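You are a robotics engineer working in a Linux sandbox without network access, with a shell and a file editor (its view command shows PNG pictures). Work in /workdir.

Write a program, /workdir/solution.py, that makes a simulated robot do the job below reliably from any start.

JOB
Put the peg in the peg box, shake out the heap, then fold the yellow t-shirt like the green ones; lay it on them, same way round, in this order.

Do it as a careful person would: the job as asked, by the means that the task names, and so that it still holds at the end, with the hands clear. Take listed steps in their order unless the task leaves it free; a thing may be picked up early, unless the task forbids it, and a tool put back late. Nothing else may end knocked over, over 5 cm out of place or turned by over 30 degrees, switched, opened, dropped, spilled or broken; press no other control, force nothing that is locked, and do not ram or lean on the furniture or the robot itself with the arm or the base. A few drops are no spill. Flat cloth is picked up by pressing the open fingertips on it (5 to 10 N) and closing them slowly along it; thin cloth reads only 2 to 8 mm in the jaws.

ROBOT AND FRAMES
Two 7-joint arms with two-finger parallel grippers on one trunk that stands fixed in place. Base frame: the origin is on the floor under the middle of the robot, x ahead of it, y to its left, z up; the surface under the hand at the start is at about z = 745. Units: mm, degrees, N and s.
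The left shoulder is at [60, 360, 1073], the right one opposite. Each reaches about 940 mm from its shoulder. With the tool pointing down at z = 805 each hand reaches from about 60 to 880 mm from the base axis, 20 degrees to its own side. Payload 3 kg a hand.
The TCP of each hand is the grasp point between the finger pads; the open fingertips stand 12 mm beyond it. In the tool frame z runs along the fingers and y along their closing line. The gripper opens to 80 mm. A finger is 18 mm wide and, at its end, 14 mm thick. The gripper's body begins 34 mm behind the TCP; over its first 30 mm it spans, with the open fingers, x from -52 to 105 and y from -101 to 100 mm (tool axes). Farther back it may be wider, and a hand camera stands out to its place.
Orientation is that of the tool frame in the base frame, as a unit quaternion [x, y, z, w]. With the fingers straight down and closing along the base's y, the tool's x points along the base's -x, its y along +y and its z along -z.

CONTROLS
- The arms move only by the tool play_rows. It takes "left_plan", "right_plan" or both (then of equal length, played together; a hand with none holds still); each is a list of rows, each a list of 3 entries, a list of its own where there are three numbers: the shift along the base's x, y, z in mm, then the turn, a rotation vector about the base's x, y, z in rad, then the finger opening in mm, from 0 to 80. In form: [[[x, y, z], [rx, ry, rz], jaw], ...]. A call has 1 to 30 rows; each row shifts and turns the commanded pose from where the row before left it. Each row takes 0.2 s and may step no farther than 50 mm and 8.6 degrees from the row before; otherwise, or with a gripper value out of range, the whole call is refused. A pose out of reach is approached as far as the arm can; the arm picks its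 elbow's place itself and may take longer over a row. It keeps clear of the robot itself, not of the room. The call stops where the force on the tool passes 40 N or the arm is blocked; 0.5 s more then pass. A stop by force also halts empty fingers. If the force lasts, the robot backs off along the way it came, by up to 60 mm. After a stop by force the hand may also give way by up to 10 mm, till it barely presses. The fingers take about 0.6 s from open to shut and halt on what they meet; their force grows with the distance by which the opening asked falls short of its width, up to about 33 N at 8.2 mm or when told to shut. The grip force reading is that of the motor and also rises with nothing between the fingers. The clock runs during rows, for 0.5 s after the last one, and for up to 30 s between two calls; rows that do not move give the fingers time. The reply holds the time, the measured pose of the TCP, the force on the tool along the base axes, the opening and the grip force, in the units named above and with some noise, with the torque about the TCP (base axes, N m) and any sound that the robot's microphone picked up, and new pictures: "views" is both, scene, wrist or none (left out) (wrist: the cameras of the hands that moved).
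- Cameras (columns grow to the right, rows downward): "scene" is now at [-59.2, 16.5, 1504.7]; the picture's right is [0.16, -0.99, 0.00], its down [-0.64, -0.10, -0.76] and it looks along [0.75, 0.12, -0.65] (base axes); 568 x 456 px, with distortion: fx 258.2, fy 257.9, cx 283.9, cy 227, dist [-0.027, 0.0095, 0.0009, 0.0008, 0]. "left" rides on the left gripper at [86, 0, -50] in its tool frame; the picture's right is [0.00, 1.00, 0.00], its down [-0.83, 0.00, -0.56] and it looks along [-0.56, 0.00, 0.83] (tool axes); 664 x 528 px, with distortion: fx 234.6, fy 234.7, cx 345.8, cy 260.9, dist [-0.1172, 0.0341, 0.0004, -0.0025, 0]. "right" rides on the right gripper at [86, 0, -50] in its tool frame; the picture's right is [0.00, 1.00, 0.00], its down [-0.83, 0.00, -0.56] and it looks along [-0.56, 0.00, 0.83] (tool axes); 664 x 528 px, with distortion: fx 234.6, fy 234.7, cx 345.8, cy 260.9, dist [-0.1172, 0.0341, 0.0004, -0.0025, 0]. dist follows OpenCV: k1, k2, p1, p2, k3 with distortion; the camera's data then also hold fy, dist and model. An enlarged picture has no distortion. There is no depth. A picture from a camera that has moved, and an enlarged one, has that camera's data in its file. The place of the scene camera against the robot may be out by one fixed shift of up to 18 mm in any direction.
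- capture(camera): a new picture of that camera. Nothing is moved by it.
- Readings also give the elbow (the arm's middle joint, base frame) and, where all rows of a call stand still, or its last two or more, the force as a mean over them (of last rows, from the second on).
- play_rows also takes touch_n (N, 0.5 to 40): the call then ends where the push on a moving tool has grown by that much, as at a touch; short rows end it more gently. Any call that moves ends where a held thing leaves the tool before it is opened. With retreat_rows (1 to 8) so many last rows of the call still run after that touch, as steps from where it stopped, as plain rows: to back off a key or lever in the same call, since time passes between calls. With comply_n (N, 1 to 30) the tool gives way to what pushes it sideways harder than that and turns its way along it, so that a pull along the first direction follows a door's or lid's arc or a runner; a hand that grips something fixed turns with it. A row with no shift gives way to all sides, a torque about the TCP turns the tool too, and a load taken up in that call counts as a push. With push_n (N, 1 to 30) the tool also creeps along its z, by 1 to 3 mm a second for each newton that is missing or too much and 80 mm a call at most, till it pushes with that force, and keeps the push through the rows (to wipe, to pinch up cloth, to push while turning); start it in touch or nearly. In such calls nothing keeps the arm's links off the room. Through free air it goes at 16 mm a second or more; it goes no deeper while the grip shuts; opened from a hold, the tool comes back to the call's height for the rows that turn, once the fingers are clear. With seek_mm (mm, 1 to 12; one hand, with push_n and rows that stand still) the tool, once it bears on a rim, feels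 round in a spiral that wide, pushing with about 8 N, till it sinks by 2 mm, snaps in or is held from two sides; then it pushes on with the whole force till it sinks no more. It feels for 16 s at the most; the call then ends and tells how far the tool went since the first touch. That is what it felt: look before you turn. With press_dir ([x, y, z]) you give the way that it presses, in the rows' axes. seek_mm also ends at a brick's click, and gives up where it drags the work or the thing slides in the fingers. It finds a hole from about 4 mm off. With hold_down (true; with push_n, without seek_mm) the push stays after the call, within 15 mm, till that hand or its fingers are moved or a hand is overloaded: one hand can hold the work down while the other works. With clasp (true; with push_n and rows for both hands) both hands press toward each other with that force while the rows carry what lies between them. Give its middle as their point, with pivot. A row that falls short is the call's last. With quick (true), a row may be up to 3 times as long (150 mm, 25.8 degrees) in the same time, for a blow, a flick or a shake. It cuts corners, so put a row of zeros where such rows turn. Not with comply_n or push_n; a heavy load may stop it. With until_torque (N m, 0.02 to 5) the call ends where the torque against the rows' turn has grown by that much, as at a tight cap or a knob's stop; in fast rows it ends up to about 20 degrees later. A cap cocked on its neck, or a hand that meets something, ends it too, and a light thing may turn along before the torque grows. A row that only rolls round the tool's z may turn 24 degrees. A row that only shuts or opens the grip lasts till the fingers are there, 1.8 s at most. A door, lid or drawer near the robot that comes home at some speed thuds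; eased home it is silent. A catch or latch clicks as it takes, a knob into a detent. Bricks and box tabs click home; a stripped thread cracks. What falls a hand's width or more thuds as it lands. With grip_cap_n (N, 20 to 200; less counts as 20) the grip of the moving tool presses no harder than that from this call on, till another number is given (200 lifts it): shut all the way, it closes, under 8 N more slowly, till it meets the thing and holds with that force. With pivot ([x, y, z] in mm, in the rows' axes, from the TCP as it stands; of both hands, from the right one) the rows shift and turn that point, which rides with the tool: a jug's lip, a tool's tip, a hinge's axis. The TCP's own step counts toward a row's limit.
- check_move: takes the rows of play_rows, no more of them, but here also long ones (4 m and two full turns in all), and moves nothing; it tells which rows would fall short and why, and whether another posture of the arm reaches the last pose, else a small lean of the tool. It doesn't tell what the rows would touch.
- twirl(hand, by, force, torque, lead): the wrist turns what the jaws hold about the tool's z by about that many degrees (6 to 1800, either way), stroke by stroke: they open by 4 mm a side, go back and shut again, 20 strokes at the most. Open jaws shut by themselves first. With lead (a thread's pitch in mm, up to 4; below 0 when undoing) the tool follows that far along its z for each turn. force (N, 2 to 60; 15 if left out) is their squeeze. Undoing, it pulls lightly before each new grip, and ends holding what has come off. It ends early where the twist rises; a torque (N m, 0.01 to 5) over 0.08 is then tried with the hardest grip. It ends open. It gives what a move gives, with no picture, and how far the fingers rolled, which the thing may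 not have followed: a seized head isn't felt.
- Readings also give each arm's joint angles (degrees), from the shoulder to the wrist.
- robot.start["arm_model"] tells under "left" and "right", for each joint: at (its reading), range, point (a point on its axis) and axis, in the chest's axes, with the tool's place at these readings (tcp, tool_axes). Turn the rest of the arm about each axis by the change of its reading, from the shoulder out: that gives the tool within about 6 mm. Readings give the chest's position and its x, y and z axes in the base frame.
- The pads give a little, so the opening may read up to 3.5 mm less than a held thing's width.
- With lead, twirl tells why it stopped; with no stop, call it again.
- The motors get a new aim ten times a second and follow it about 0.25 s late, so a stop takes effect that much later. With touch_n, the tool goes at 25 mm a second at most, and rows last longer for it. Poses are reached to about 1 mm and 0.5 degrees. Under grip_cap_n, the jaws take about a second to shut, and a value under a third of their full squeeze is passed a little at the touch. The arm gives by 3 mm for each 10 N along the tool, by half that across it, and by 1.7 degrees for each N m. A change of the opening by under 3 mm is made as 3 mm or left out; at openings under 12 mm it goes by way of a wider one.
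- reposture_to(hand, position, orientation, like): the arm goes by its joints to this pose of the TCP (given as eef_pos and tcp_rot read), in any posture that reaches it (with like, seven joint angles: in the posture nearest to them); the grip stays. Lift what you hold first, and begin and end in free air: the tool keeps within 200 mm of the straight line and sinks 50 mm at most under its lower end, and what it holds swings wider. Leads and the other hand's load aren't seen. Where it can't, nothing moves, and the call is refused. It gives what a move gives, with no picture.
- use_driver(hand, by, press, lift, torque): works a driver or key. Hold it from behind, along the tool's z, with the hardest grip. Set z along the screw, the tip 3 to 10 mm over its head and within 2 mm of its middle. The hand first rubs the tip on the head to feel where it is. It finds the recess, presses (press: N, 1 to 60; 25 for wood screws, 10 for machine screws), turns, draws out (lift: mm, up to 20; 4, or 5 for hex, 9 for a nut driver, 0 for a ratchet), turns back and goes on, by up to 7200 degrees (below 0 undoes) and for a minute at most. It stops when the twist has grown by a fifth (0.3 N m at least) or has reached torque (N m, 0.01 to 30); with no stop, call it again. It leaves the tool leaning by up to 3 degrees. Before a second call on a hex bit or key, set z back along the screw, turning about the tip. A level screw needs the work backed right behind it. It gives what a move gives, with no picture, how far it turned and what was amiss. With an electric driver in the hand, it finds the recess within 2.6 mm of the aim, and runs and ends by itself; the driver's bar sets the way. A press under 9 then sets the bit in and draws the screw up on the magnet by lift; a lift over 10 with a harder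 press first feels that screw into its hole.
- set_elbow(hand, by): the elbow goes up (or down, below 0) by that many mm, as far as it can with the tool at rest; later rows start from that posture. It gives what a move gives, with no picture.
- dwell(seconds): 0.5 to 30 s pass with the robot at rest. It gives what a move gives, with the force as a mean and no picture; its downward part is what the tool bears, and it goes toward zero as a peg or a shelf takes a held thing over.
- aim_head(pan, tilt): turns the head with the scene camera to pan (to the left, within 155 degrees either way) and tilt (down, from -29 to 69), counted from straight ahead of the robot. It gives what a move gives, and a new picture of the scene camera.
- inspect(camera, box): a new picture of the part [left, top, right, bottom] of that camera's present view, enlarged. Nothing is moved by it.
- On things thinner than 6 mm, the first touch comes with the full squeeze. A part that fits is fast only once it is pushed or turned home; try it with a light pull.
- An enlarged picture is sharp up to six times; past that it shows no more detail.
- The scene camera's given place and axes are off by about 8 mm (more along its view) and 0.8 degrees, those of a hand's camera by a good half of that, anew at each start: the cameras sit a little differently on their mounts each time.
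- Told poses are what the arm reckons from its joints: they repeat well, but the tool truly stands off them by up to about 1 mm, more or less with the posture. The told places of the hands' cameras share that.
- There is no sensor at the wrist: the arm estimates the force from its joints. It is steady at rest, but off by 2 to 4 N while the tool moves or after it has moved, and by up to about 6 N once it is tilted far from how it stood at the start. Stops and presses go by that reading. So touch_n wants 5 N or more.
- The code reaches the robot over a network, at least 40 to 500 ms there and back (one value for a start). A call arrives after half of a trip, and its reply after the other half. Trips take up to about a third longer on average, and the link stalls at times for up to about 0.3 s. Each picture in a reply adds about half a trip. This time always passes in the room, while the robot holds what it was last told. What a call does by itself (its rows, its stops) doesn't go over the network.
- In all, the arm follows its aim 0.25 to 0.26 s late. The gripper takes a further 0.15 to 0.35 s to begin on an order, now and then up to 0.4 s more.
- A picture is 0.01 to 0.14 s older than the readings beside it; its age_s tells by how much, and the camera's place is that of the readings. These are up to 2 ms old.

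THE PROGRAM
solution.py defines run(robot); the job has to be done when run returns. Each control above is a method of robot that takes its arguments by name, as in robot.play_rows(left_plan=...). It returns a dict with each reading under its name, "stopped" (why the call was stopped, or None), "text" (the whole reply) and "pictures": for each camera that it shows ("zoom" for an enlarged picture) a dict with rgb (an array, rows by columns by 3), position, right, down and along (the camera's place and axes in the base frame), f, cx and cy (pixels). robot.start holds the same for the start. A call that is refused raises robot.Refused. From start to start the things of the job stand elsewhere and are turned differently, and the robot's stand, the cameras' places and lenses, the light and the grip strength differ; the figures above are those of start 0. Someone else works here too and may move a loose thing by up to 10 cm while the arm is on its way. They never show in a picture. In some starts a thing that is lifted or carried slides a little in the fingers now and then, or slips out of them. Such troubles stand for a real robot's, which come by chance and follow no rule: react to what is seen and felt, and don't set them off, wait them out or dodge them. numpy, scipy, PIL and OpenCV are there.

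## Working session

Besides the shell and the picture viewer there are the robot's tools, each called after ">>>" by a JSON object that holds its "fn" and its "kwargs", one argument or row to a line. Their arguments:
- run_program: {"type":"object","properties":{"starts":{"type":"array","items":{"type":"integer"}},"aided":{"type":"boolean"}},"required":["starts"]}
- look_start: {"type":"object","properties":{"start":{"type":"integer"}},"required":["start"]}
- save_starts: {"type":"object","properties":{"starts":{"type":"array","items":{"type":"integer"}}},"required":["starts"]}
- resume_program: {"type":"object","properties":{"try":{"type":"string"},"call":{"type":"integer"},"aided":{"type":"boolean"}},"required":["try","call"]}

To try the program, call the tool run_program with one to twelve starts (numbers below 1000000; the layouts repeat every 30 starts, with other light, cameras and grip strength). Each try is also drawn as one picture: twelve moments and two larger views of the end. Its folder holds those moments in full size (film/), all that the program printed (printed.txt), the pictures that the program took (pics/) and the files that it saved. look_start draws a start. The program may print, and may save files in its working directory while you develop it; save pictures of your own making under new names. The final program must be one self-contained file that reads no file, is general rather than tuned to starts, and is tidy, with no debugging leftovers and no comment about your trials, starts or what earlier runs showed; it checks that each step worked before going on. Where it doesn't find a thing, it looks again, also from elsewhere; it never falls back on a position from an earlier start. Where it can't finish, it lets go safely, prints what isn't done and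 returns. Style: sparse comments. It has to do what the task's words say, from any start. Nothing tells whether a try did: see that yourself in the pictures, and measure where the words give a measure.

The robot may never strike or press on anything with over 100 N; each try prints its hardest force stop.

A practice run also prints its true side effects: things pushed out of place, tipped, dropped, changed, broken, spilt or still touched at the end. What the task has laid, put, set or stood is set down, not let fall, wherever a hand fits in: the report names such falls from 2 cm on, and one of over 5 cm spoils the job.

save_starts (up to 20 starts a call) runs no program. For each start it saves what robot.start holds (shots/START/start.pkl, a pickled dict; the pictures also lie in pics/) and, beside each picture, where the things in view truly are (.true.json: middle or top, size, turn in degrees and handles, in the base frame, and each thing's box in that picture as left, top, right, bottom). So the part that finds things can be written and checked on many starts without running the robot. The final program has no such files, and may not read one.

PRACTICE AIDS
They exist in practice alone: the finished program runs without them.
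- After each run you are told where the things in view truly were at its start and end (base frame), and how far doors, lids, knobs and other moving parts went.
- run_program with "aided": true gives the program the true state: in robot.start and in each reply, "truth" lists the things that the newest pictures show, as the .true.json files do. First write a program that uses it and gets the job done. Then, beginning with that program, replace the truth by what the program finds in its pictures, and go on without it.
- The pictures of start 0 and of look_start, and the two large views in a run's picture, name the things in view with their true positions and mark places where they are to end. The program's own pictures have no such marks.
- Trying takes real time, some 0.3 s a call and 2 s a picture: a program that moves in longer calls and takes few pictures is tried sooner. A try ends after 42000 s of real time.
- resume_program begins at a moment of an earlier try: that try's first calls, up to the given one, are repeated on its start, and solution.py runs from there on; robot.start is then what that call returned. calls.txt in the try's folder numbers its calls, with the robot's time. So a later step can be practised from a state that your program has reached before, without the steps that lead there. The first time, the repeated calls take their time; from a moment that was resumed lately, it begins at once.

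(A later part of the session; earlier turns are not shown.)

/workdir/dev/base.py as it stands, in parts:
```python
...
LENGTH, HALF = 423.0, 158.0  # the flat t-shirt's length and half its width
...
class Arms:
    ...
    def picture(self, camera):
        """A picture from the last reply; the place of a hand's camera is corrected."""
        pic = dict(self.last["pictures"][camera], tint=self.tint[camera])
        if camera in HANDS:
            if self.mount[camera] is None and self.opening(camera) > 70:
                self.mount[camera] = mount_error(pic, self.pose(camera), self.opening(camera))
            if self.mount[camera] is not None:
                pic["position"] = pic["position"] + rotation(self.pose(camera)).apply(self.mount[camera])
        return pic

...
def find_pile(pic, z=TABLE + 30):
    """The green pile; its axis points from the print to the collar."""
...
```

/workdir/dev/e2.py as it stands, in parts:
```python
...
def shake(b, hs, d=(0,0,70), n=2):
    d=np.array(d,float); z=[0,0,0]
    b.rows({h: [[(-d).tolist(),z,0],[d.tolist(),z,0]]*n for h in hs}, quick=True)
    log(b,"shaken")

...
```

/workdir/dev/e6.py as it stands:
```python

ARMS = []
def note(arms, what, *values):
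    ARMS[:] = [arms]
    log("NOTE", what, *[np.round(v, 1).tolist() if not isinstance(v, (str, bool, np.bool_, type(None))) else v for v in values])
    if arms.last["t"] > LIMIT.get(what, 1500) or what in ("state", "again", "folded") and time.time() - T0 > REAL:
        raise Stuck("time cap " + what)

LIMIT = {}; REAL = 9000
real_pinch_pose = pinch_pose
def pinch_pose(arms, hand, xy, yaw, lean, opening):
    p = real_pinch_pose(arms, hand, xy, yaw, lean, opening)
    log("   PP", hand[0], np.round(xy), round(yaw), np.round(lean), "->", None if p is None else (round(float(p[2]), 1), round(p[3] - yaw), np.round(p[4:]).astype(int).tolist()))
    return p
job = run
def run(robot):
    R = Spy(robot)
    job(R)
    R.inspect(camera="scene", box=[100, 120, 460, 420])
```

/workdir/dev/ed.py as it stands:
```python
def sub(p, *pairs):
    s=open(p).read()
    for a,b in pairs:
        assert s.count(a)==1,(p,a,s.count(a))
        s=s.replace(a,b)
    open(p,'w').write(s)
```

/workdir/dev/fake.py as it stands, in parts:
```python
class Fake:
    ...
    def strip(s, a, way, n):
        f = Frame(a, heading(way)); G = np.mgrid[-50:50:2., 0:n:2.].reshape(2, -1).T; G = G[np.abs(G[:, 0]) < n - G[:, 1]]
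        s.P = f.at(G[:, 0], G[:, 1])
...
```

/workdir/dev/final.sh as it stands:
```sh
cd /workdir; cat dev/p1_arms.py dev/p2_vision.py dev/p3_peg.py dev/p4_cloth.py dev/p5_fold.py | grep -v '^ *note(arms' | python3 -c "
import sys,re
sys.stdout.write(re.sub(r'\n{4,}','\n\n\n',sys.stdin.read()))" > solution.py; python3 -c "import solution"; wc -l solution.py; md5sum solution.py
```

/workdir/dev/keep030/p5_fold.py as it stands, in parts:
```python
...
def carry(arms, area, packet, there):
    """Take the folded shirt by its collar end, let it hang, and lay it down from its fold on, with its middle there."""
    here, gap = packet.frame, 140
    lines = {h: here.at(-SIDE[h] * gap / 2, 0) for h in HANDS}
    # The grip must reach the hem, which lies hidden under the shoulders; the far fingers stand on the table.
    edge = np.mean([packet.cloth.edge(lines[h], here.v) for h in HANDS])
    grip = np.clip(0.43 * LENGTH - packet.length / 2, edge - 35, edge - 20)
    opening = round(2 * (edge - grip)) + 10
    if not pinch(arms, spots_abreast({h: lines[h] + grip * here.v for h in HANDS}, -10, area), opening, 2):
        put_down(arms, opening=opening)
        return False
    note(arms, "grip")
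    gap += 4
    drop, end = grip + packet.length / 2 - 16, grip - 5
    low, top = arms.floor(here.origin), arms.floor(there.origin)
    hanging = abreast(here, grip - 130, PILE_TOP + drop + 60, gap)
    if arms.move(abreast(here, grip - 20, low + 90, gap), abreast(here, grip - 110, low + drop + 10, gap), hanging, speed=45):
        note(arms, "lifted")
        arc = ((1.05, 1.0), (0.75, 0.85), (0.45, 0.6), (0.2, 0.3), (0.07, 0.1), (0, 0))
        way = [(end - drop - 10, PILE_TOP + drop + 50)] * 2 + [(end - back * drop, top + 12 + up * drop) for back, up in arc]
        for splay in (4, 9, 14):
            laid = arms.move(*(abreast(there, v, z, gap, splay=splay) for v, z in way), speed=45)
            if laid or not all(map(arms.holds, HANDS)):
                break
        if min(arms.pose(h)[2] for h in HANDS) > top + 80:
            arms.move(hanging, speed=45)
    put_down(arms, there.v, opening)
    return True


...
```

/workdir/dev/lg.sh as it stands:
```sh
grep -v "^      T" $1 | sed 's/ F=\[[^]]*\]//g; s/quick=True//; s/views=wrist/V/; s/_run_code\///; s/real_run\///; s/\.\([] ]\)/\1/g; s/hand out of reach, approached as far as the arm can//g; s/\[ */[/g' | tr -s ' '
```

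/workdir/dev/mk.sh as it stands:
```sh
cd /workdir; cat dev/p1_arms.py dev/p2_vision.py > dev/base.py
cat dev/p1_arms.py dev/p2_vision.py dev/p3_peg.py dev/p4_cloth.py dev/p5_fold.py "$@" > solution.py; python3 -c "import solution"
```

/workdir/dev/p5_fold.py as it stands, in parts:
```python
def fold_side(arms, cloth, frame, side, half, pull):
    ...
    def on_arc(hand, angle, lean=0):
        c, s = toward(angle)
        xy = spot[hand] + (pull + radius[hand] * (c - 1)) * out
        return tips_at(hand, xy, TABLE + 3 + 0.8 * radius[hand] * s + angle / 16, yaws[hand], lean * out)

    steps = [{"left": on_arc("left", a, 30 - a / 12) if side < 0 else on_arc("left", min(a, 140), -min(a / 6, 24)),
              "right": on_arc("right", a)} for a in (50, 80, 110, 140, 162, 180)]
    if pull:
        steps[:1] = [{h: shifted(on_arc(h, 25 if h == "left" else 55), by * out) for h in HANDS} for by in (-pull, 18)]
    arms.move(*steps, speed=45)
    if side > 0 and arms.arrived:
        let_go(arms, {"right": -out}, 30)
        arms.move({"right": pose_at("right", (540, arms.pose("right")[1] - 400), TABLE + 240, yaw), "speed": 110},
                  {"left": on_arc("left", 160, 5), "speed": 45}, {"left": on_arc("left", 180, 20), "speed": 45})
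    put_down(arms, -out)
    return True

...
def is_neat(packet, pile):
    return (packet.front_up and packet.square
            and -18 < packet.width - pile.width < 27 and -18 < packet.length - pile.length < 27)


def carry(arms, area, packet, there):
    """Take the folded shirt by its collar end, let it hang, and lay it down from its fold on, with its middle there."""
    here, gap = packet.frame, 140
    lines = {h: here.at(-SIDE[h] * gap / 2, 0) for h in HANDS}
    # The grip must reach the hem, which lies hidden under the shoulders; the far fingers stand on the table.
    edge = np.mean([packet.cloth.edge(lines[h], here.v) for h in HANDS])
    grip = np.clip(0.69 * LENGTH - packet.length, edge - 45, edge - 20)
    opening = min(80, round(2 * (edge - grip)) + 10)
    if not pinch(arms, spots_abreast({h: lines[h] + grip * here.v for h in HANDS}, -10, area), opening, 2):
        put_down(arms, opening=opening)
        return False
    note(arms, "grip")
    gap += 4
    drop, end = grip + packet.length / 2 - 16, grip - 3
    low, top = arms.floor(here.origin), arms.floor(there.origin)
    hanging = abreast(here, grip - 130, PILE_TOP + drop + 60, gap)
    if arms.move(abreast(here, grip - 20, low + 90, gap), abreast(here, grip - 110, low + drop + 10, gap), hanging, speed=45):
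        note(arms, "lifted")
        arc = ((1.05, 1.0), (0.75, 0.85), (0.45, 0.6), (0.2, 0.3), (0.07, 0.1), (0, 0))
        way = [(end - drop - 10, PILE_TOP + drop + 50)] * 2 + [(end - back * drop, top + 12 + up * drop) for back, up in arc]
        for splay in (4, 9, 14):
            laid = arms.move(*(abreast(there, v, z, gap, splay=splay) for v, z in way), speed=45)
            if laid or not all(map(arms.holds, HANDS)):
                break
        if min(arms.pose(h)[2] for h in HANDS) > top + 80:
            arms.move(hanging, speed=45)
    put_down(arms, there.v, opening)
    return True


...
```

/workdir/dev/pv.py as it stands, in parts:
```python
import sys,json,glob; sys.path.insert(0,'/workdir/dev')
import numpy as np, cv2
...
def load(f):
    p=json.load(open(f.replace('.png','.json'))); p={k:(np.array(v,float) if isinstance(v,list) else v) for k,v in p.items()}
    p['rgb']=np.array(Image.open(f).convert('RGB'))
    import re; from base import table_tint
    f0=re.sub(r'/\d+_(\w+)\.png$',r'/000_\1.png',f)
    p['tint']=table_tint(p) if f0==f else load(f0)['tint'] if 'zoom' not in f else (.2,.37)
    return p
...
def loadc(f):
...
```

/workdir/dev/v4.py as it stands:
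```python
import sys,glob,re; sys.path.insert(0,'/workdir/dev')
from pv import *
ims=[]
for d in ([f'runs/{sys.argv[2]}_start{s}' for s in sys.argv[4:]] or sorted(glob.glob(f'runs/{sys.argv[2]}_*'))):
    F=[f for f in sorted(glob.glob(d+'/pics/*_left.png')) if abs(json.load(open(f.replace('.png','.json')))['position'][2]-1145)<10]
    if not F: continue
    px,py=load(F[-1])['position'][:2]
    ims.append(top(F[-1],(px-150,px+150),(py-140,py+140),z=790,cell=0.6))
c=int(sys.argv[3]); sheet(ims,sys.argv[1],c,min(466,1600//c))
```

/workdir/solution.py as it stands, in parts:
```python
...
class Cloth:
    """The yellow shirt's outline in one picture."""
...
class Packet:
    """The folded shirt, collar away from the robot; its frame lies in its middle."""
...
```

>>> {"fn": "run_program", "kwargs": {
  "starts": [450,451,453,454,455,457,459,460,470,474,477,478],
  "aided": true
}}

```text
start 450: the program ran to its end; ended at 483 s after 140 calls; force stops 0; side effects: none; picture: runs/035_start450/film.png
truly, at the start (base frame, mm): peg middle [657.0, 488.0, 763.0], turned 9.0 degrees; peg pot top [685.0, 367.0, 759.0], turned -90.0 degrees; yellow t-shirt middle [844.0, -253.0, 777.0], its own corners (two of the hem, then the upper outer ends) [[767.0, -232.0, 746.0], [839.0, -247.0, 746.0], [859.0, -362.0, 746.0], [817.0, -162.0, 746.0]], the middle of its top edge [916.0, -301.0, 750.0], 20% lying open; folded green t-shirt middle [444.0, 469.0, 776.0], turned -80.0 degrees; folded green t-shirt middle [455.0, 481.0, 755.0], turned -82.0 degrees; peg box middle [685.0, 367.0, 777.0], turned -90.0 degrees; small board middle [685.0, 415.0, 750.0], turned -90.0 degrees
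truly, at the end (base frame, mm): peg middle [684.0, 364.0, 767.0], turned -48.0 degrees; peg pot top [685.0, 367.0, 759.0], turned -90.0 degrees; yellow t-shirt middle [438.0, 469.0, 799.0], its own corners (two of the hem, then the upper outer ends) [[515.0, 513.0, 798.0], [532.0, 452.0, 798.0], [490.0, 444.0, 802.0], [466.0, 430.0, 804.0]], the middle of its top edge [545.0, 498.0, 788.0], 27% lying open; folded green t-shirt middle [444.0, 469.0, 776.0], turned -80.0 degrees; folded green t-shirt middle [455.0, 481.0, 755.0], turned -82.0 degrees; peg box middle [685.0, 367.0, 777.0], turned -90.0 degrees; small board middle [685.0, 415.0, 750.0], turned -90.0 degrees

start 451: the program ran to its end; ended at 640 s after 170 calls; force stops 0; side effects: none; picture: runs/035_start451/film.png
truly, at the start (base frame, mm): peg middle [644.0, 435.0, 763.0], turned 93.0 degrees; peg pot top [685.0, 317.0, 759.0], turned -90.0 degrees; yellow t-shirt middle [773.0, -251.0, 777.0], its own corners (two of the hem, then the upper outer ends) [[698.0, -276.0, 746.0], [766.0, -249.0, 746.0], [847.0, -333.0, 746.0], [700.0, -191.0, 746.0]], the middle of its top edge [860.0, -250.0, 750.0], 20% lying open; peg box middle [685.0, 317.0, 777.0], turned -90.0 degrees; small board middle [685.0, 365.0, 750.0], turned -90.0 degrees; folded green t-shirt middle [448.0, 397.0, 776.0], turned -97.0 degrees; folded green t-shirt middle [458.0, 394.0, 755.0], turned -100.0 degrees
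truly, at the end (base frame, mm): peg middle [683.0, 319.0, 767.0], turned 133.0 degrees; peg pot top [685.0, 317.0, 759.0], turned -90.0 degrees; yellow t-shirt middle [447.0, 399.0, 799.0], its own corners (two of the hem, then the upper outer ends) [[522.0, 415.0, 805.0], [526.0, 332.0, 799.0], [464.0, 411.0, 793.0], [462.0, 361.0, 799.0]], the middle of its top edge [543.0, 389.0, 791.0], 27% lying open; folded green t-shirt middle [448.0, 397.0, 776.0], turned -97.0 degrees; folded green t-shirt middle [458.0, 394.0, 755.0], turned -100.0 degrees; peg box middle [685.0, 317.0, 777.0], turned -90.0 degrees; small board middle [685.0, 365.0, 750.0], turned -90.0 degrees

start 453: the program ran to its end; ended at 300 s after 82 calls; force stops 0; side effects: none; picture: runs/035_start453/film.png
truly, at the start (base frame, mm): peg middle [659.0, 342.0, 763.0], turned -34.0 degrees; peg pot top [685.0, 217.0, 759.0], turned -90.0 degrees; yellow t-shirt middle [810.0, -370.0, 777.0], its own corners (two of the hem, then the upper outer ends) [[732.0, -384.0, 746.0], [803.0, -367.0, 746.0], [871.0, -463.0, 746.0], [747.0, -300.0, 746.0]], the middle of its top edge [896.0, -383.0, 750.0], 21% lying open; peg box middle [685.0, 217.0, 777.0], turned -90.0 degrees; small board middle [685.0, 265.0, 750.0], turned -90.0 degrees; folded green t-shirt middle [436.0, 304.0, 776.0], turned -97.0 degrees; folded green t-shirt middle [446.0, 301.0, 755.0], turned -99.0 degrees
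truly, at the end (base frame, mm): peg middle [687.0, 211.0, 767.0], turned -48.0 degrees; peg pot top [685.0, 217.0, 759.0], turned -90.0 degrees; yellow t-shirt middle [436.0, 302.0, 800.0], its own corners (two of the hem, then the upper outer ends) [[539.0, 325.0, 798.0], [535.0, 266.0, 796.0], [420.0, 253.0, 795.0], [424.0, 334.0, 814.0]], the middle of its top edge [534.0, 276.0, 806.0], 26% lying open; folded green t-shirt middle [436.0, 304.0, 776.0], turned -97.0 degrees; folded green t-shirt middle [446.0, 301.0, 755.0], turned -99.0 degrees; peg box middle [685.0, 217.0, 777.0], turned -90.0 degrees; small board middle [685.0, 265.0, 750.0], turned -90.0 degrees

start 454: the program ran to its end; ended at 230 s after 70 calls; force stops 0; side effects: none; picture: runs/035_start454/film.png
truly, at the start (base frame, mm): peg middle [615.0, 491.0, 763.0], turned -174.0 degrees; peg pot top [684.0, 405.0, 759.0], turned -18.0 degrees; yellow t-shirt middle [798.0, -276.0, 777.0], its own corners (two of the hem, then the upper outer ends) [[719.0, -278.0, 746.0], [792.0, -272.0, 746.0], [845.0, -376.0, 746.0], [746.0, -197.0, 746.0]], the middle of its top edge [881.0, -301.0, 750.0], 20% lying open; peg box middle [684.0, 405.0, 777.0], turned -18.0 degrees; small board middle [635.0, 415.0, 750.0], turned -90.0 degrees; folded green t-shirt middle [389.0, 461.0, 776.0], turned -88.0 degrees; folded green t-shirt middle [399.0, 465.0, 755.0], turned -91.0 degrees
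truly, at the end (base frame, mm): peg middle [683.0, 404.0, 767.0], turned -153.0 degrees; peg pot top [684.0, 405.0, 759.0], turned -18.0 degrees; yellow t-shirt middle [389.0, 465.0, 801.0], its own corners (two of the hem, then the upper outer ends) [[459.0, 491.0, 805.0], [464.0, 443.0, 800.0], [406.0, 376.0, 796.0], [390.0, 508.0, 796.0]], the middle of its top edge [485.0, 474.0, 788.0], 25% lying open; folded green t-shirt middle [389.0, 461.0, 776.0], turned -88.0 degrees; folded green t-shirt middle [399.0, 465.0, 755.0], turned -91.0 degrees; small board middle [635.0, 415.0, 750.0], turned -90.0 degrees; peg box middle [684.0, 405.0, 777.0], turned -18.0 degrees

start 455: the program ran to its end; ended at 252 s after 84 calls; force stops 0; side effects: none; picture: runs/035_start455/film.png
truly, at the start (base frame, mm): peg middle [684.0, 222.0, 763.0], turned 166.0 degrees; peg pot top [685.0, 117.0, 759.0], turned -90.0 degrees; yellow t-shirt middle [802.0, -498.0, 777.0], its own corners (two of the hem, then the upper outer ends) [[726.0, -520.0, 746.0], [795.0, -496.0, 746.0], [872.0, -584.0, 746.0], [732.0, -435.0, 746.0]], the middle of its top edge [889.0, -502.0, 750.0], 21% lying open; folded green t-shirt middle [442.0, 209.0, 776.0], turned -86.0 degrees; folded green t-shirt middle [454.0, 216.0, 755.0], turned -88.0 degrees; peg box middle [685.0, 117.0, 777.0], turned -90.0 degrees
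truly, at the end (base frame, mm): peg middle [683.0, 118.0, 767.0], turned 133.0 degrees; peg pot top [685.0, 117.0, 759.0], turned -90.0 degrees; yellow t-shirt middle [419.0, 209.0, 799.0], its own corners (two of the hem, then the upper outer ends) [[505.0, 258.0, 806.0], [517.0, 170.0, 798.0], [442.0, 137.0, 795.0], [424.0, 191.0, 803.0]], the middle of its top edge [515.0, 232.0, 791.0], 28% lying open; folded green t-shirt middle [442.0, 209.0, 776.0], turned -86.0 degrees; folded green t-shirt middle [454.0, 216.0, 755.0], turned -88.0 degrees; peg box middle [685.0, 117.0, 777.0], turned -90.0 degrees; small board middle [685.0, 165.0, 750.0], turned -90.0 degrees

start 457: the program ran to its end; ended at 285 s after 82 calls; force stops 0; side effects: none; picture: runs/035_start457/film.png
truly, at the start (base frame, mm): peg middle [600.0, 425.0, 763.0], turned 110.0 degrees; peg pot top [680.0, 298.0, 759.0], turned 172.0 degrees; yellow t-shirt middle [771.0, -351.0, 777.0], its own corners (two of the hem, then the upper outer ends) [[693.0, -365.0, 746.0], [764.0, -348.0, 746.0], [831.0, -444.0, 746.0], [708.0, -281.0, 746.0]], the middle of its top edge [857.0, -364.0, 750.0], 21% lying open; peg box middle [680.0, 298.0, 777.0], turned 172.0 degrees; folded green t-shirt middle [370.0, 338.0, 776.0], turned -90.0 degrees; small board middle [635.0, 315.0, 750.0], turned -90.0 degrees; folded green t-shirt middle [380.0, 340.0, 755.0], turned -93.0 degrees
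truly, at the end (base frame, mm): peg middle [683.0, 301.0, 767.0], turned 129.0 degrees; peg pot top [680.0, 298.0, 759.0], turned 172.0 degrees; yellow t-shirt middle [375.0, 342.0, 799.0], its own corners (two of the hem, then the upper outer ends) [[475.0, 384.0, 802.0], [462.0, 312.0, 799.0], [386.0, 290.0, 796.0], [381.0, 353.0, 798.0]], the middle of its top edge [471.0, 327.0, 793.0], 26% lying open; folded green t-shirt middle [371.0, 338.0, 776.0], turned -91.0 degrees; folded green t-shirt middle [380.0, 340.0, 755.0], turned -93.0 degrees; small board middle [635.0, 315.0, 750.0], turned -90.0 degrees; peg box middle [680.0, 298.0, 777.0], turned 172.0 degrees

start 459: the program ran to its end; ended at 277 s after 70 calls; force stops 0; side effects: none; picture: runs/035_start459/film.png
truly, at the start (base frame, mm): peg middle [650.0, 216.0, 763.0], turned 91.0 degrees; peg pot top [635.0, 67.0, 759.0], turned -90.0 degrees; yellow t-shirt middle [673.0, -548.0, 777.0], its own corners (two of the hem, then the upper outer ends) [[595.0, -563.0, 746.0], [666.0, -546.0, 746.0], [735.0, -640.0, 746.0], [608.0, -479.0, 746.0]], the middle of its top edge [759.0, -560.0, 750.0], 21% lying open; folded green t-shirt middle [407.0, 143.0, 776.0], turned -92.0 degrees; folded green t-shirt middle [417.0, 144.0, 755.0], turned -95.0 degrees; peg box middle [635.0, 67.0, 777.0], turned -90.0 degrees; small board middle [635.0, 115.0, 750.0], turned -90.0 degrees
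truly, at the end (base frame, mm): peg middle [635.0, 69.0, 767.0], turned 50.0 degrees; peg pot top [635.0, 67.0, 759.0], turned -90.0 degrees; yellow t-shirt middle [393.0, 158.0, 799.0], its own corners (two of the hem, then the upper outer ends) [[496.0, 191.0, 801.0], [494.0, 128.0, 795.0], [358.0, 81.0, 795.0], [416.0, 134.0, 803.0]], the middle of its top edge [494.0, 141.0, 795.0], 27% lying open; folded green t-shirt middle [405.0, 158.0, 776.0], turned -90.0 degrees; folded green t-shirt middle [417.0, 147.0, 755.0], turned -95.0 degrees; peg box middle [635.0, 67.0, 777.0], turned -90.0 degrees; small board middle [635.0, 115.0, 750.0], turned -90.0 degrees

start 460: the program ran to its end; ended at 512 s after 141 calls; force stops 0; side effects: none; picture: runs/035_start460/film.png
truly, at the start (base frame, mm): peg middle [632.0, 413.0, 763.0], turned -156.0 degrees; peg pot top [667.0, 315.0, 759.0], turned 84.0 degrees; yellow t-shirt middle [723.0, -326.0, 777.0], its own corners (two of the hem, then the upper outer ends) [[652.0, -362.0, 746.0], [716.0, -325.0, 746.0], [808.0, -397.0, 746.0], [642.0, -277.0, 746.0]], the middle of its top edge [809.0, -313.0, 750.0], 21% lying open; peg box middle [667.0, 315.0, 777.0], turned 84.0 degrees; small board middle [661.0, 310.0, 750.0], turned -80.0 degrees; folded green t-shirt middle [412.0, 355.0, 776.0], turned -82.0 degrees; folded green t-shirt middle [423.0, 365.0, 755.0], turned -85.0 degrees; red-checked towel middle [770.0, 536.0, 771.0], its own corners [[755.0, 516.0, 746.0], [872.0, 499.0, 752.0], [746.0, 493.0, 794.0], [638.0, 504.0, 754.0]], 16% lying open
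truly, at the end (base frame, mm): peg middle [667.0, 312.0, 767.0], turned 127.0 degrees; peg pot top [667.0, 311.0, 759.0], turned 85.0 degrees; yellow t-shirt middle [409.0, 357.0, 801.0], its own corners (two of the hem, then the upper outer ends) [[466.0, 394.0, 807.0], [484.0, 339.0, 806.0], [439.0, 297.0, 796.0], [418.0, 418.0, 795.0]], the middle of its top edge [507.0, 367.0, 788.0], 26% lying open; folded green t-shirt middle [412.0, 355.0, 776.0], turned -82.0 degrees; folded green t-shirt middle [423.0, 365.0, 755.0], turned -85.0 degrees; peg box middle [667.0, 311.0, 777.0], turned 85.0 degrees; small board middle [661.0, 310.0, 750.0], turned -80.0 degrees

start 470: the program ran to its end; ended at 408 s after 107 calls; force stops 0; side effects: none; picture: runs/035_start470/film.png
truly, at the start (base frame, mm): peg middle [641.0, 203.0, 763.0], turned 26.0 degrees; peg pot top [644.0, 68.0, 759.0], turned -93.0 degrees; yellow t-shirt middle [771.0, -561.0, 777.0], its own corners (two of the hem, then the upper outer ends) [[692.0, -558.0, 746.0], [765.0, -557.0, 746.0], [811.0, -664.0, 746.0], [724.0, -479.0, 746.0]], the middle of its top edge [852.0, -591.0, 750.0], 21% lying open; peg box middle [644.0, 68.0, 777.0], turned -93.0 degrees; small board middle [647.0, 116.0, 750.0], turned -93.0 degrees; folded green t-shirt middle [405.0, 186.0, 776.0], turned -85.0 degrees
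truly, at the end (base frame, mm): peg middle [644.0, 68.0, 767.0], turned -50.0 degrees; peg pot top [644.0, 68.0, 759.0], turned -93.0 degrees; yellow t-shirt middle [395.0, 177.0, 799.0], its own corners (two of the hem, then the upper outer ends) [[480.0, 233.0, 796.0], [486.0, 153.0, 796.0], [429.0, 87.0, 798.0], [396.0, 154.0, 811.0]], the middle of its top edge [500.0, 194.0, 788.0], 27% lying open; folded green t-shirt middle [405.0, 186.0, 776.0], turned -85.0 degrees; folded green t-shirt middle [417.0, 193.0, 755.0], turned -88.0 degrees; peg box middle [644.0, 68.0, 777.0], turned -93.0 degrees; small board middle [647.0, 116.0, 750.0], turned -93.0 degrees

start 474: the program ran to its end; ended at 482 s after 136 calls; force stops 0; side effects: none; picture: runs/035_start474/film.png
truly, at the start (base frame, mm): peg middle [585.0, 290.0, 763.0], turned 103.0 degrees; peg pot top [635.0, 167.0, 759.0], turned -90.0 degrees; yellow t-shirt middle [774.0, -469.0, 777.0], its own corners (two of the hem, then the upper outer ends) [[695.0, -461.0, 746.0], [768.0, -464.0, 746.0], [807.0, -574.0, 746.0], [732.0, -384.0, 746.0]], the middle of its top edge [853.0, -505.0, 750.0], 21% lying open; peg box middle [635.0, 167.0, 777.0], turned -90.0 degrees; small board middle [635.0, 215.0, 750.0], turned -90.0 degrees; folded green t-shirt middle [377.0, 277.0, 776.0], turned -89.0 degrees; folded green t-shirt middle [387.0, 281.0, 755.0], turned -92.0 degrees; red-checked towel middle [770.0, 436.0, 771.0], its own corners [[755.0, 416.0, 746.0], [872.0, 399.0, 752.0], [746.0, 393.0, 794.0], [638.0, 404.0, 754.0]], 16% lying open
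truly, at the end (base frame, mm): peg middle [631.0, 167.0, 767.0], turned 132.0 degrees; peg pot top [635.0, 167.0, 759.0], turned -90.0 degrees; yellow t-shirt middle [361.0, 296.0, 799.0], its own corners (two of the hem, then the upper outer ends) [[447.0, 330.0, 798.0], [455.0, 256.0, 796.0], [392.0, 246.0, 795.0], [372.0, 261.0, 804.0]], the middle of its top edge [470.0, 319.0, 788.0], 28% lying open; folded green t-shirt middle [373.0, 294.0, 776.0], turned -84.0 degrees; folded green t-shirt middle [387.0, 291.0, 755.0], turned -89.0 degrees; peg box middle [635.0, 167.0, 777.0], turned -90.0 degrees; small board middle [635.0, 215.0, 750.0], turned -90.0 degrees

start 477: the program ran to its end; ended at 202 s after 68 calls; force stops 0; side effects: none; picture: runs/035_start477/film.png
truly, at the start (base frame, mm): peg middle [696.0, 324.0, 763.0], turned -65.0 degrees; peg pot top [751.0, 169.0, 759.0], turned -87.0 degrees; yellow t-shirt middle [830.0, -441.0, 777.0], its own corners (two of the hem, then the upper outer ends) [[752.0, -457.0, 746.0], [823.0, -439.0, 746.0], [893.0, -532.0, 746.0], [764.0, -373.0, 746.0]], the middle of its top edge [916.0, -451.0, 750.0], 21% lying open; folded green t-shirt middle [509.0, 277.0, 776.0], turned -85.0 degrees; folded green t-shirt middle [521.0, 284.0, 755.0], turned -88.0 degrees; peg box middle [751.0, 169.0, 777.0], turned -87.0 degrees; small board middle [749.0, 217.0, 750.0], turned -87.0 degrees
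truly, at the end (base frame, mm): peg middle [751.0, 167.0, 767.0], turned -47.0 degrees; peg pot top [751.0, 169.0, 759.0], turned -87.0 degrees; yellow t-shirt middle [497.0, 264.0, 800.0], its own corners (two of the hem, then the upper outer ends) [[570.0, 317.0, 802.0], [576.0, 248.0, 801.0], [502.0, 196.0, 797.0], [526.0, 224.0, 804.0]], the middle of its top edge [589.0, 267.0, 788.0], 25% lying open; folded green t-shirt middle [509.0, 277.0, 776.0], turned -86.0 degrees; folded green t-shirt middle [521.0, 284.0, 755.0], turned -88.0 degrees; peg box middle [751.0, 169.0, 777.0], turned -87.0 degrees; small board middle [749.0, 216.0, 750.0], turned -87.0 degrees

start 478: the program ran to its end; ended at 560 s after 154 calls; force stops 0; side effects: none; picture: runs/035_start478/film.png
truly, at the start (base frame, mm): peg middle [593.0, 356.0, 759.0], turned 93.0 degrees; peg pot top [635.0, 167.0, 759.0], turned -90.0 degrees; yellow t-shirt middle [807.0, -449.0, 777.0], its own corners (two of the hem, then the upper outer ends) [[729.0, -435.0, 746.0], [802.0, -444.0, 746.0], [833.0, -557.0, 746.0], [771.0, -362.0, 746.0]], the middle of its top edge [884.0, -491.0, 750.0], 20% lying open; peg box middle [635.0, 167.0, 777.0], turned -90.0 degrees; small board middle [635.0, 215.0, 750.0], turned -90.0 degrees; folded green t-shirt middle [398.0, 294.0, 776.0], turned -103.0 degrees; folded green t-shirt middle [408.0, 293.0, 755.0], turned -106.0 degrees; red-checked towel middle [770.0, 436.0, 771.0], its own corners [[755.0, 416.0, 746.0], [872.0, 399.0, 752.0], [746.0, 393.0, 794.0], [638.0, 404.0, 754.0]], 16% lying open
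truly, at the end (base frame, mm): peg middle [634.0, 168.0, 767.0], turned 133.0 degrees; peg pot top [635.0, 167.0, 759.0], turned -90.0 degrees; yellow t-shirt middle [391.0, 294.0, 800.0], its own corners (two of the hem, then the upper outer ends) [[474.0, 299.0, 799.0], [472.0, 248.0, 795.0], [382.0, 233.0, 796.0], [435.0, 369.0, 795.0]], the middle of its top edge [482.0, 268.0, 788.0], 26% lying open; folded green t-shirt middle [400.0, 294.0, 776.0], turned -105.0 degrees; folded green t-shirt middle [409.0, 294.0, 755.0], turned -107.0 degrees; peg box middle [635.0, 167.0, 777.0], turned -90.0 degrees; small board middle [635.0, 215.0, 750.0], turned -90.0 degrees
```

```bash
cd /workdir && sh dev/final.sh && python3 dev/v4.py out/a.png 035 4; for f in runs/035_*/log.txt; do echo "${f:14:3}: $(grep -E 'NOTE (tune|again|stacked|state|packet)' $f | awk '{if($2=="state")print $3; else if($2=="tune")print $5; else if($2=="packet")print "P"$6"x"$7$8; else if($2=="stacked")print "S"$6"x"$7$8 $9$10$11$12; else print $2}' | tr '\n' ' ' | sed 's/\.[0-9]//g; s/True/+/g; s/False/-/g' | cut -c1-260) $(cat ${f%log.txt}printed.txt | head -1)"; done
```

```text
1071 solution.py
76abb55ff6ac6dfa0846a36ff8884f48  solution.py
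450: 'fold_length', None spread shoulders P184x254+ again None hung spread hem hem shoulders P184x220+ S184x217+[8,6,5,1]  
451: 'carry', None spread shoulders P184x222+ S104x-29-[381,-466,119,-166] P133x171- again None hung spread hung spread hung spread shoulders P188x224+ S196x208+[6,15,2,-8]  
453: 'fold_side', None spread shoulders again None shoulders P182x210+ S189x208+[11,6,6,-12]  
454: 'long', None spread shoulders P176x227+ S178x198+[2,6,-2,-4]  
455: 'carry', None spread shoulders P198x223+ S199x212+[12,10,-13,14]  
457: 'shallow', None spread shoulders P182x211+ S184x215+[7,23,8,6] P187x218+ S190x210+[9,11,12,-18]  
459: 'shallow', None spread shoulders P180x217+ S185x212+[2,16,-7,11]  
460: 'long', None spread shoulders P186x223+ S198x213-[22,5,-1,4] again None hung spread shoulders hem shoulders P180x228+ S186x208+[4,7,-0,-6]  
470: 'fold_side', None spread shoulders again None spread shoulders P182x223+ S188x218+[12,3,-2,7]  
474: 'offset', None spread shoulders P181x220+ S183x214+[37,-29,-4,6] P178x216- again None hung spread shoulders P185x222+ S187x219+[-0,9,-3,2]  
477: 'long', None spread shoulders P185x229+ S186x204+[14,-5,-10,3]  
478: 'pile', None spread hung spread shoulders P188x214+ S128x167-[8,25,-23,8] again None hung spread shoulders P184x213+ S193x202+[21,9,-9,3]  
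```

View /workdir/out/a.png

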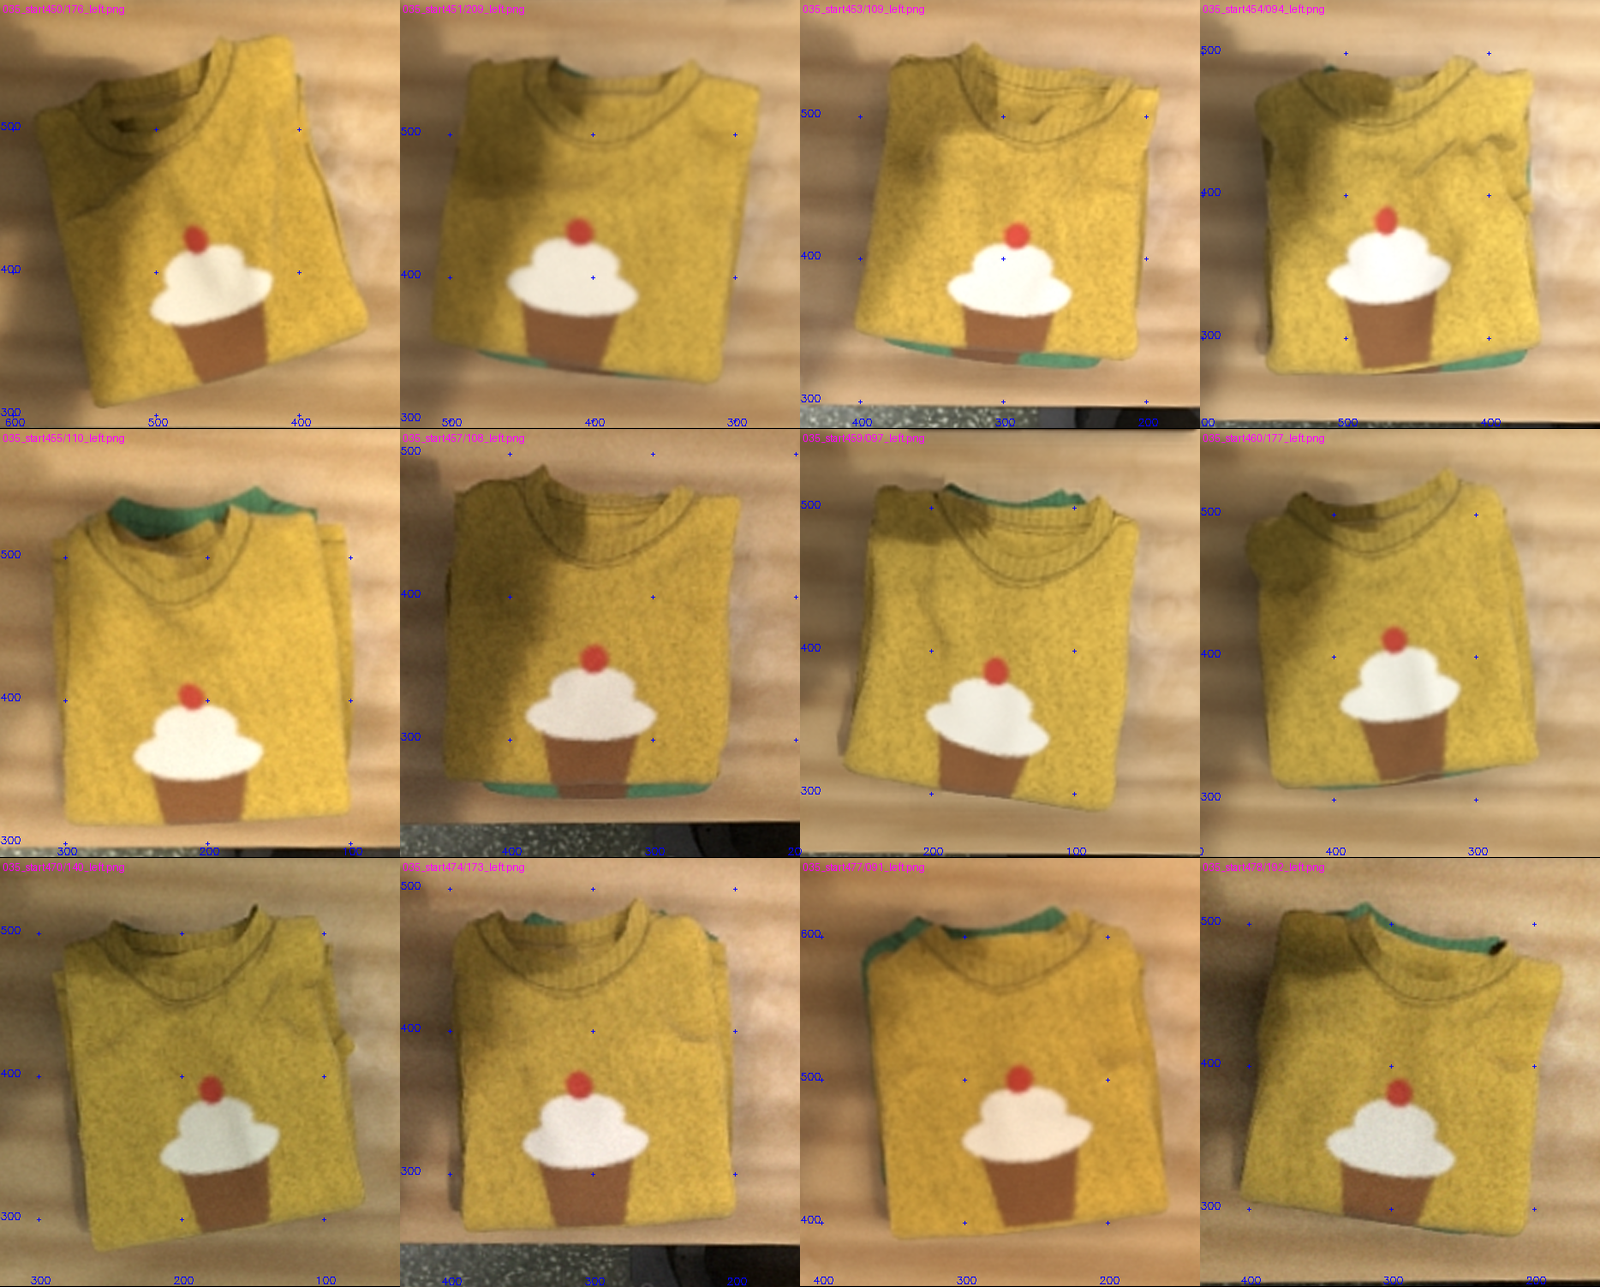

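```bash
cd /workdir && PYTHONPATH=dev python3 - <<'E'
from ed import sub
sub('dev/p5_fold.py',
('''np.clip(0.69 * LENGTH - packet.length, edge - 45, edge - 20)
    opening = min(80, round(2 * (edge - grip)) + 10)
''','''np.clip(0.43 * LENGTH - packet.length / 2, edge - 35, edge - 20)
    opening = round(2 * (edge - grip)) + 10
'''))
E
cat > dev/t19.py <<'E'
import sys,glob; sys.path.insert(0,'/workdir/dev')
from pv import *
from base import *
for s in sys.argv[1:]:
    out=[]
    for f in sorted(glob.glob(f'runs/{s}/pics/*_right.png')+glob.glob(f'runs/{s}/pics/*_left.png')):
        if json.load(open(f.replace('.png','.json')))['position'][2]<1100: continue
        k=find_pile(loadc(f))
        if k and k.whole and k.length>190: out.append(f"{f[-13:-8].strip('/')}:{k.centre[0]:.0f},{k.centre[1]:.0f}")
    print(s,' '.join(out))
E
python3 dev/t19.py 035_start459 035_start474; grep "^#" runs/035_start459/log.txt | sed -n '24,70p' | sed -E 's/ q=\[[^]]*\]//g; s/ \+[0-9]+ / /; s/do_job\///; s/quick=True //; s/views=wrist //' | cut -c1-170
```

```text
035_start459 000_:406,144 019_:409,142 069_r:406,149 078_r:405,148 090_:406,154
035_start474 017_:375,280 084_:374,279 167_:372,295
#24 t=72.2 [flatten/open_further/draw_out/pinch]   rows=8 | l [ 565. -264.] 759.6 o=3.4 F=[ 2. -1.  3.]
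#25 t=78.1 [flatten/open_further/draw_out/trail]  rows=23 | l [420. 230.] 839.3 o=3.4 F=[ 0. -2.  0.]
#26 t=81.5 [flatten/open_further/draw_out/look]  rows=9 | r [ 487. -126.] 1051.7 o=80.0 F=[-0. -0.  1.]
#27 t=84.4 [flatten/open_further/draw_out/pinch]  rows=7 | r [ 448. -254.] 773.4 o=40.0 F=[1. 0. 0.]
#28 t=93.5 [flatten/open_further/draw_out/pinch]   rows=8 | r [ 446. -255.] 759.4 o=3.0 F=[-2. -1.  6.]
#29 t=99.2 [flatten/open_further/draw_out/spread]  rows=23 | l [730. -54.] 777.6 o=3.4 F=[-1. -2. -1.] | r [ 730. -546.] 776.1 o=3.0 F=[-2.  0. -0.]
#30 t=101.3 [draw_out/spread/put_down/let_go]   rows=4 | l [758. -53.] 853.7 o=36.4 F=[ 0. -1.  1.] | r [ 758. -547.] 853.3 o=36.0 F=[-0.  0.  0.]
#31 t=104.9 [flatten/view_cloth/look]  rows=9 | l [519. 390.] 1036.2 o=80.0 F=[ 1.  1. -0.] | r [ 642. -270.] 1143.8 o=79.8 F=[-1. -0. -1.]
#32 t=106.7 [flatten/view_cloth/tidy] reposture_to hand=right position=[642.4, -269.6, 1143.8] orientation=[0.0, 0.989, 0.001, -0.147] like=[-9.876970380706114, 17.4, 22,
#33 t=110.6 [flatten/lay_flat/pinch_end/pinch]  rows=10 | l [658. -89.] 775.1 o=40.0 F=[-0. -1.  0.] | r [ 453. -328.] 773.1 o=39.7 F=[-1.  0.  0.]
#34 t=123.8 [flatten/lay_flat/pinch_end/pinch]   rows=8 | l [656. -89.] 761.3 o=3.1 F=[ 1. -2.  4.] | r [ 455. -329.] 759.2 o=2.9 F=[-0.  0.  6.]
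#35 t=127.6 [flatten/lay_flat]  rows=14 | l [ 695. -109.] 1223.4 o=3.0 F=[ 1. -3. -3.] | r [ 698. -428.] 1218.8 o=2.8 F=[ 0. -0. -1.]
#36 t=133.4 [flatten/lay_flat]   rows=21 | l [ 373. -112.] 766.0 o=3.0 F=[-0. -3.  0.] | r [ 375. -427.] 764.2 o=2.8 F=[-1. -1. -0.]
#37 t=135.7 [flatten/lay_flat/put_down/let_go]   rows=4 | l [ 345. -112.] 843.8 o=36.0 F=[ 2. -1.  1.] | r [ 347. -427.] 842.2 o=35.8 F=[ 0. -0. -1.]
#38 t=138.6 [flatten/view_cloth/look]  rows=10 | l [519. 390.] 1035.1 o=80.0 F=[ 1. -2.  2.] | r [ 594. -270.] 1142.4 o=79.9 F=[-0.  0. -1.]
#39 t=140.5 [flatten/view_cloth/tidy] reposture_to hand=left position=[519.2, 389.6, 1035.1] orientation=[0.385, 0.923, 0.0, 0.001] like=[-3.688179372423224, -13.1, 0, 13
#40 t=142.2 [flatten/view_cloth/tidy] reposture_to hand=right position=[594.2, -270.0, 1142.2] orientation=[0.0, 0.989, 0.002, -0.149] like=[-9.136829534509996, 9.6, 22, 
#41 t=145.8 [fold/fold_side/pinch]  rows=10 | l [423. -40.] 774.2 o=40.0 F=[ 0. -1.  1.] | r [ 696. -113.] 773.9 o=39.9 F=[-1. -0. -0.]
#42 t=163.5 [fold/fold_side/pinch]   rows=8 | l [424. -41.] 760.2 o=2.8 F=[ 3. -2.  5.] | r [ 697. -113.] 759.5 o=3.1 F=[-2.  1.  5.]
#43 t=167.0 [fold/fold_side]   rows=13 | l [ 424. -145.] 830.0 o=2.8 F=[ 0.  0. -2.] | r [ 695. -111.] 769.4 o=3.0 F=[1. 1. 1.]
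#44 t=169.1 [fold/fold_side/let_go]   rows=4 | r [ 695. -139.] 847.2 o=30.0 F=[-0.  1.  0.]
#45 t=172.9 [fold/fold_side]  rows=14 | l [ 424. -181.] 775.8 o=2.8 F=[ 1. -1.  1.] | r [ 540. -539.] 985.2 o=30.0 F=[-1. -0.  0.]
#46 t=174.9 [fold/fold_side/put_down/let_go]   rows=4 | l [ 425. -209.] 854.1 o=35.8 F=[ 1. -0.  2.]
#47 t=178.0 [fold/view_cloth/look]  rows=10 | l [519. 390.] 1034.7 o=79.5 F=[2. 1. 1.] | r [ 589. -164.] 1142.3 o=80.0 F=[-2.  1. -0.]
#48 t=179.9 [fold/view_cloth/tidy] reposture_to hand=left position=[519.4, 390.3, 1034.7] orientation=[0.385, 0.923, 0.003, 0.002] like=[-3.7735117503740914, -13.2, 0, 13
#49 t=183.0 [fold/fold_side]  rows=7 | l [ 422. -110.] 875.5 o=79.5 F=[-0. -0.  1.] | r [ 716. -302.] 845.0 o=80.0 F=[-1.  1.  0.]
#50 t=188.0 [fold/fold_side/pinch]  rows=15 | l [ 439. -394.] 775.5 o=39.5 F=[-0. -2. -0.] | r [ 716. -306.] 774.0 o=40.0 F=[ 0. -0.  0.]
#51 t=200.9 [fold/fold_side/pinch]   rows=8 | l [ 440. -394.] 762.9 o=3.0 F=[-1. -1.  3.] | r [ 717. -304.] 759.5 o=2.8 F=[-2.  1.  3.]
#52 t=204.1 [fold/fold_side]   rows=11 | l [ 429. -179.] 772.3 o=3.0 F=[ 2. -1.  0.] | r [ 711. -208.] 770.2 o=2.8 F=[-0.  0.  1.]
#53 t=207.1 [fold/fold_side/put_down/let_go]   rows=4 | l [ 426. -152.] 851.6 o=36.0 F=[ 2. -2. -2.] | r [ 709. -181.] 848.0 o=35.8 F=[ 0.  2. -1.]
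#54 t=211.7 [fold/view_cloth/look]  rows=14 | l [520. 391.] 1033.9 o=79.8 F=[-1. -1. -1.] | r [ 600. -171.] 1142.1 o=80.0 F=[-2.  0.  2.]
#55 t=217.1 [fold/view_cloth/tidy] reposture_to hand=left position=[520.0, 390.7, 1033.9] orientation=[0.384, 0.924, 0.002, 0.001] like=[-3.8182083113860057, 21.6, 0, 137
#56 t=221.1 [fold/fold_length/lift_shoulders/pinch]  rows=10 | l [346. -92.] 777.5 o=39.7 F=[ 2. -1.  0.] | r [ 346. -232.] 777.4 o=40.0 F=[-1. -0. -0.]
#57 t=234.3 [fold/fold_length/lift_shoulders/pinch]   rows=8 | l [347. -92.] 762.1 o=2.5 F=[ 0. -1.  4.] | r [ 346. -233.] 761.5 o=2.4 F=[ 1. -1.  5.]
#58 t=236.1 [fold/fold_length/lift_shoulders]   rows=3 | l [352. -90.] 825.7 o=2.5 F=[-0. -0. -1.] | r [ 352. -235.] 824.5 o=2.4 F=[-1.  2. -1.]
#59 t=239.6 [fold/fold_length]  rows=9 | l [461. -90.] 921.9 o=2.5 F=[ 0. -1. -2.] | r [ 459. -234.] 922.4 o=2.3 F=[-0.  0.  0.]
#60 t=242.4 [fold/fold_length]   rows=7 | l [613. -97.] 783.0 o=2.4 F=[ 2. -1. -0.] | r [ 612. -244.] 781.2 o=2.4 F=[-0.  0.  0.]
#61 t=245.5 [fold/fold_length/let_go]   rows=5 | l [663. -98.] 850.8 o=32.5 F=[ 1. -1.  0.] | r [ 663. -244.] 847.6 o=32.5 F=[-1.  1.  2.]
#62 t=248.6 [fold/view_cloth/look]  rows=9 | l [520. 390.] 1034.6 o=80.0 F=[ 1. -2. -1.] | r [ 647. -165.] 1142.4 o=80.0 F=[2. 1. 1.]
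#63 t=251.7 [stack/view_pile/look]  rows=5 | l [478. 144.] 1072.7 o=80.0 F=[0. 1. 0.] | r [ 520. -389.] 1035.3 o=80.0 F=[ 0. -0.  1.]
#64 t=255.3 [carry/carry/pinch/pinch]  rows=9 | l [612. -97.] 780.5 o=50.0 F=[ 1. -1. -1.] | r [ 635. -239.] 781.4 o=50.0 F=[-1. -1.  1.]
#65 t=263.8 [carry/carry/pinch/pinch]   rows=8 | l [613. -97.] 766.6 o=6.3 F=[0. 0. 1.] | r [ 635. -238.] 765.8 o=3.5 F=[-4.  0.  7.]
#66 t=266.5 [stack/carry/carry]   rows=9 | l [481. -93.] 1025.0 o=6.2 F=[ 3. -1. -2.] | r [ 480. -238.] 1023.5 o=3.3 F=[ 1.  2. -0.]
#67 t=271.1 [stack/carry/carry]   rows=19 | l [476. 225.] 811.6 o=6.2 F=[-0. -2.  1.] | r [478.  78.] 812.4 o=3.4 F=[-1.  1.  3.]
#68 t=273.4 [carry/carry/put_down/let_go]   rows=4 | l [504. 226.] 889.7 o=51.5 F=[-1. -0.  1.] | r [506.  77.] 890.5 o=52.2 F=[-1. -1. -1.]
#69 t=276.1 [stack/look]  rows=9 | l [474. 152.] 1071.8 o=79.5 F=[ 2. -2.  2.] | r [ 520. -389.] 1035.1 o=80.0 F=[ 1. -0.  0.]
#70 t=None [_run_module_as_main/_run_code] inspect camera=scene box=[100, 120, 460, 420]
```

```bash
cd /workdir && PYTHONPATH=dev python3 - <<'E'
from ed import sub
sub('dev/p5_fold.py',
('25 if h == "left" else 55','32 if h == "left" else 55'),
('''    return (packet.front_up and packet.square
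            and -18 < packet.width - pile.width < 27 and -18 < packet.length - pile.length < 27)
''','''    excess = packet.width - pile.width, packet.length - pile.length
    return packet.front_up and packet.square and min(excess) > -13 and max(excess) < 24
'''))
E
sh dev/mk.sh dev/dbg.py dev/e6.py; python3 - <<'E'
import sys,glob,json; sys.path.insert(0,'/workdir/dev'); sys.path.insert(0,'/workdir')
from pv import *
import solution as S
for r in ('033','034'):
  out=[]
  for d in sorted(glob.glob(f'/workdir/runs/{r}_*')):
    fl=[f for f in sorted(glob.glob(d+'/pics/*_left.png')) if abs(json.load(open(f.replace('.png','.json')))['position'][2]-1145)<10]
    pile=S.find_pile(loadc(fl[-2])); b=S.Packet(S.Cloth(loadc(fl[-1]),pile.centre,S.PILE_TOP+10))
    out.append((d[-3:],bool(S.is_neat(b,pile))))
  print(out)
E
sh dev/final.sh; cp solution.py dev/final_c.py; grep -n "note\|TUNE" solution.py; awk 'length>135' solution.py | wc -l; python3 - <<'E'
import ast,re
src=open('/workdir/solution.py').read(); t=ast.parse(src)
names=[n.name for n in ast.walk(t) if isinstance(n,(ast.FunctionDef,ast.ClassDef))]
print([n for n in names if len(re.findall(r'\b'+n+r'\b',src))<2])
print([m for m in re.findall(r'^([A-Z_]+)\b',src,re.M) if len(re.findall(r'\b'+m+r'\b',src))<2])
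print([a for a in set(re.findall(r'self\.(\w+)',src)) if len(re.findall(r'\.'+a+r'\b',src))<2])
E
```

```text
[('391', True), ('392', True), ('393', True), ('394', True), ('395', True), ('397', True), ('399', True), ('404', True), ('410', True), ('414', True), ('415', True), ('419', True)]
[('420', True), ('426', True), ('428', True), ('430', True), ('431', True), ('432', True), ('433', True), ('435', True), ('436', False), ('437', True), ('440', True), ('441', True)]
1071 solution.py
0776b9e5592aa7fc8c3af2e10fbaf0e0  solution.py
1
['run']
['OTHER']
['play', 'pic', 'sunk', 'z']
```

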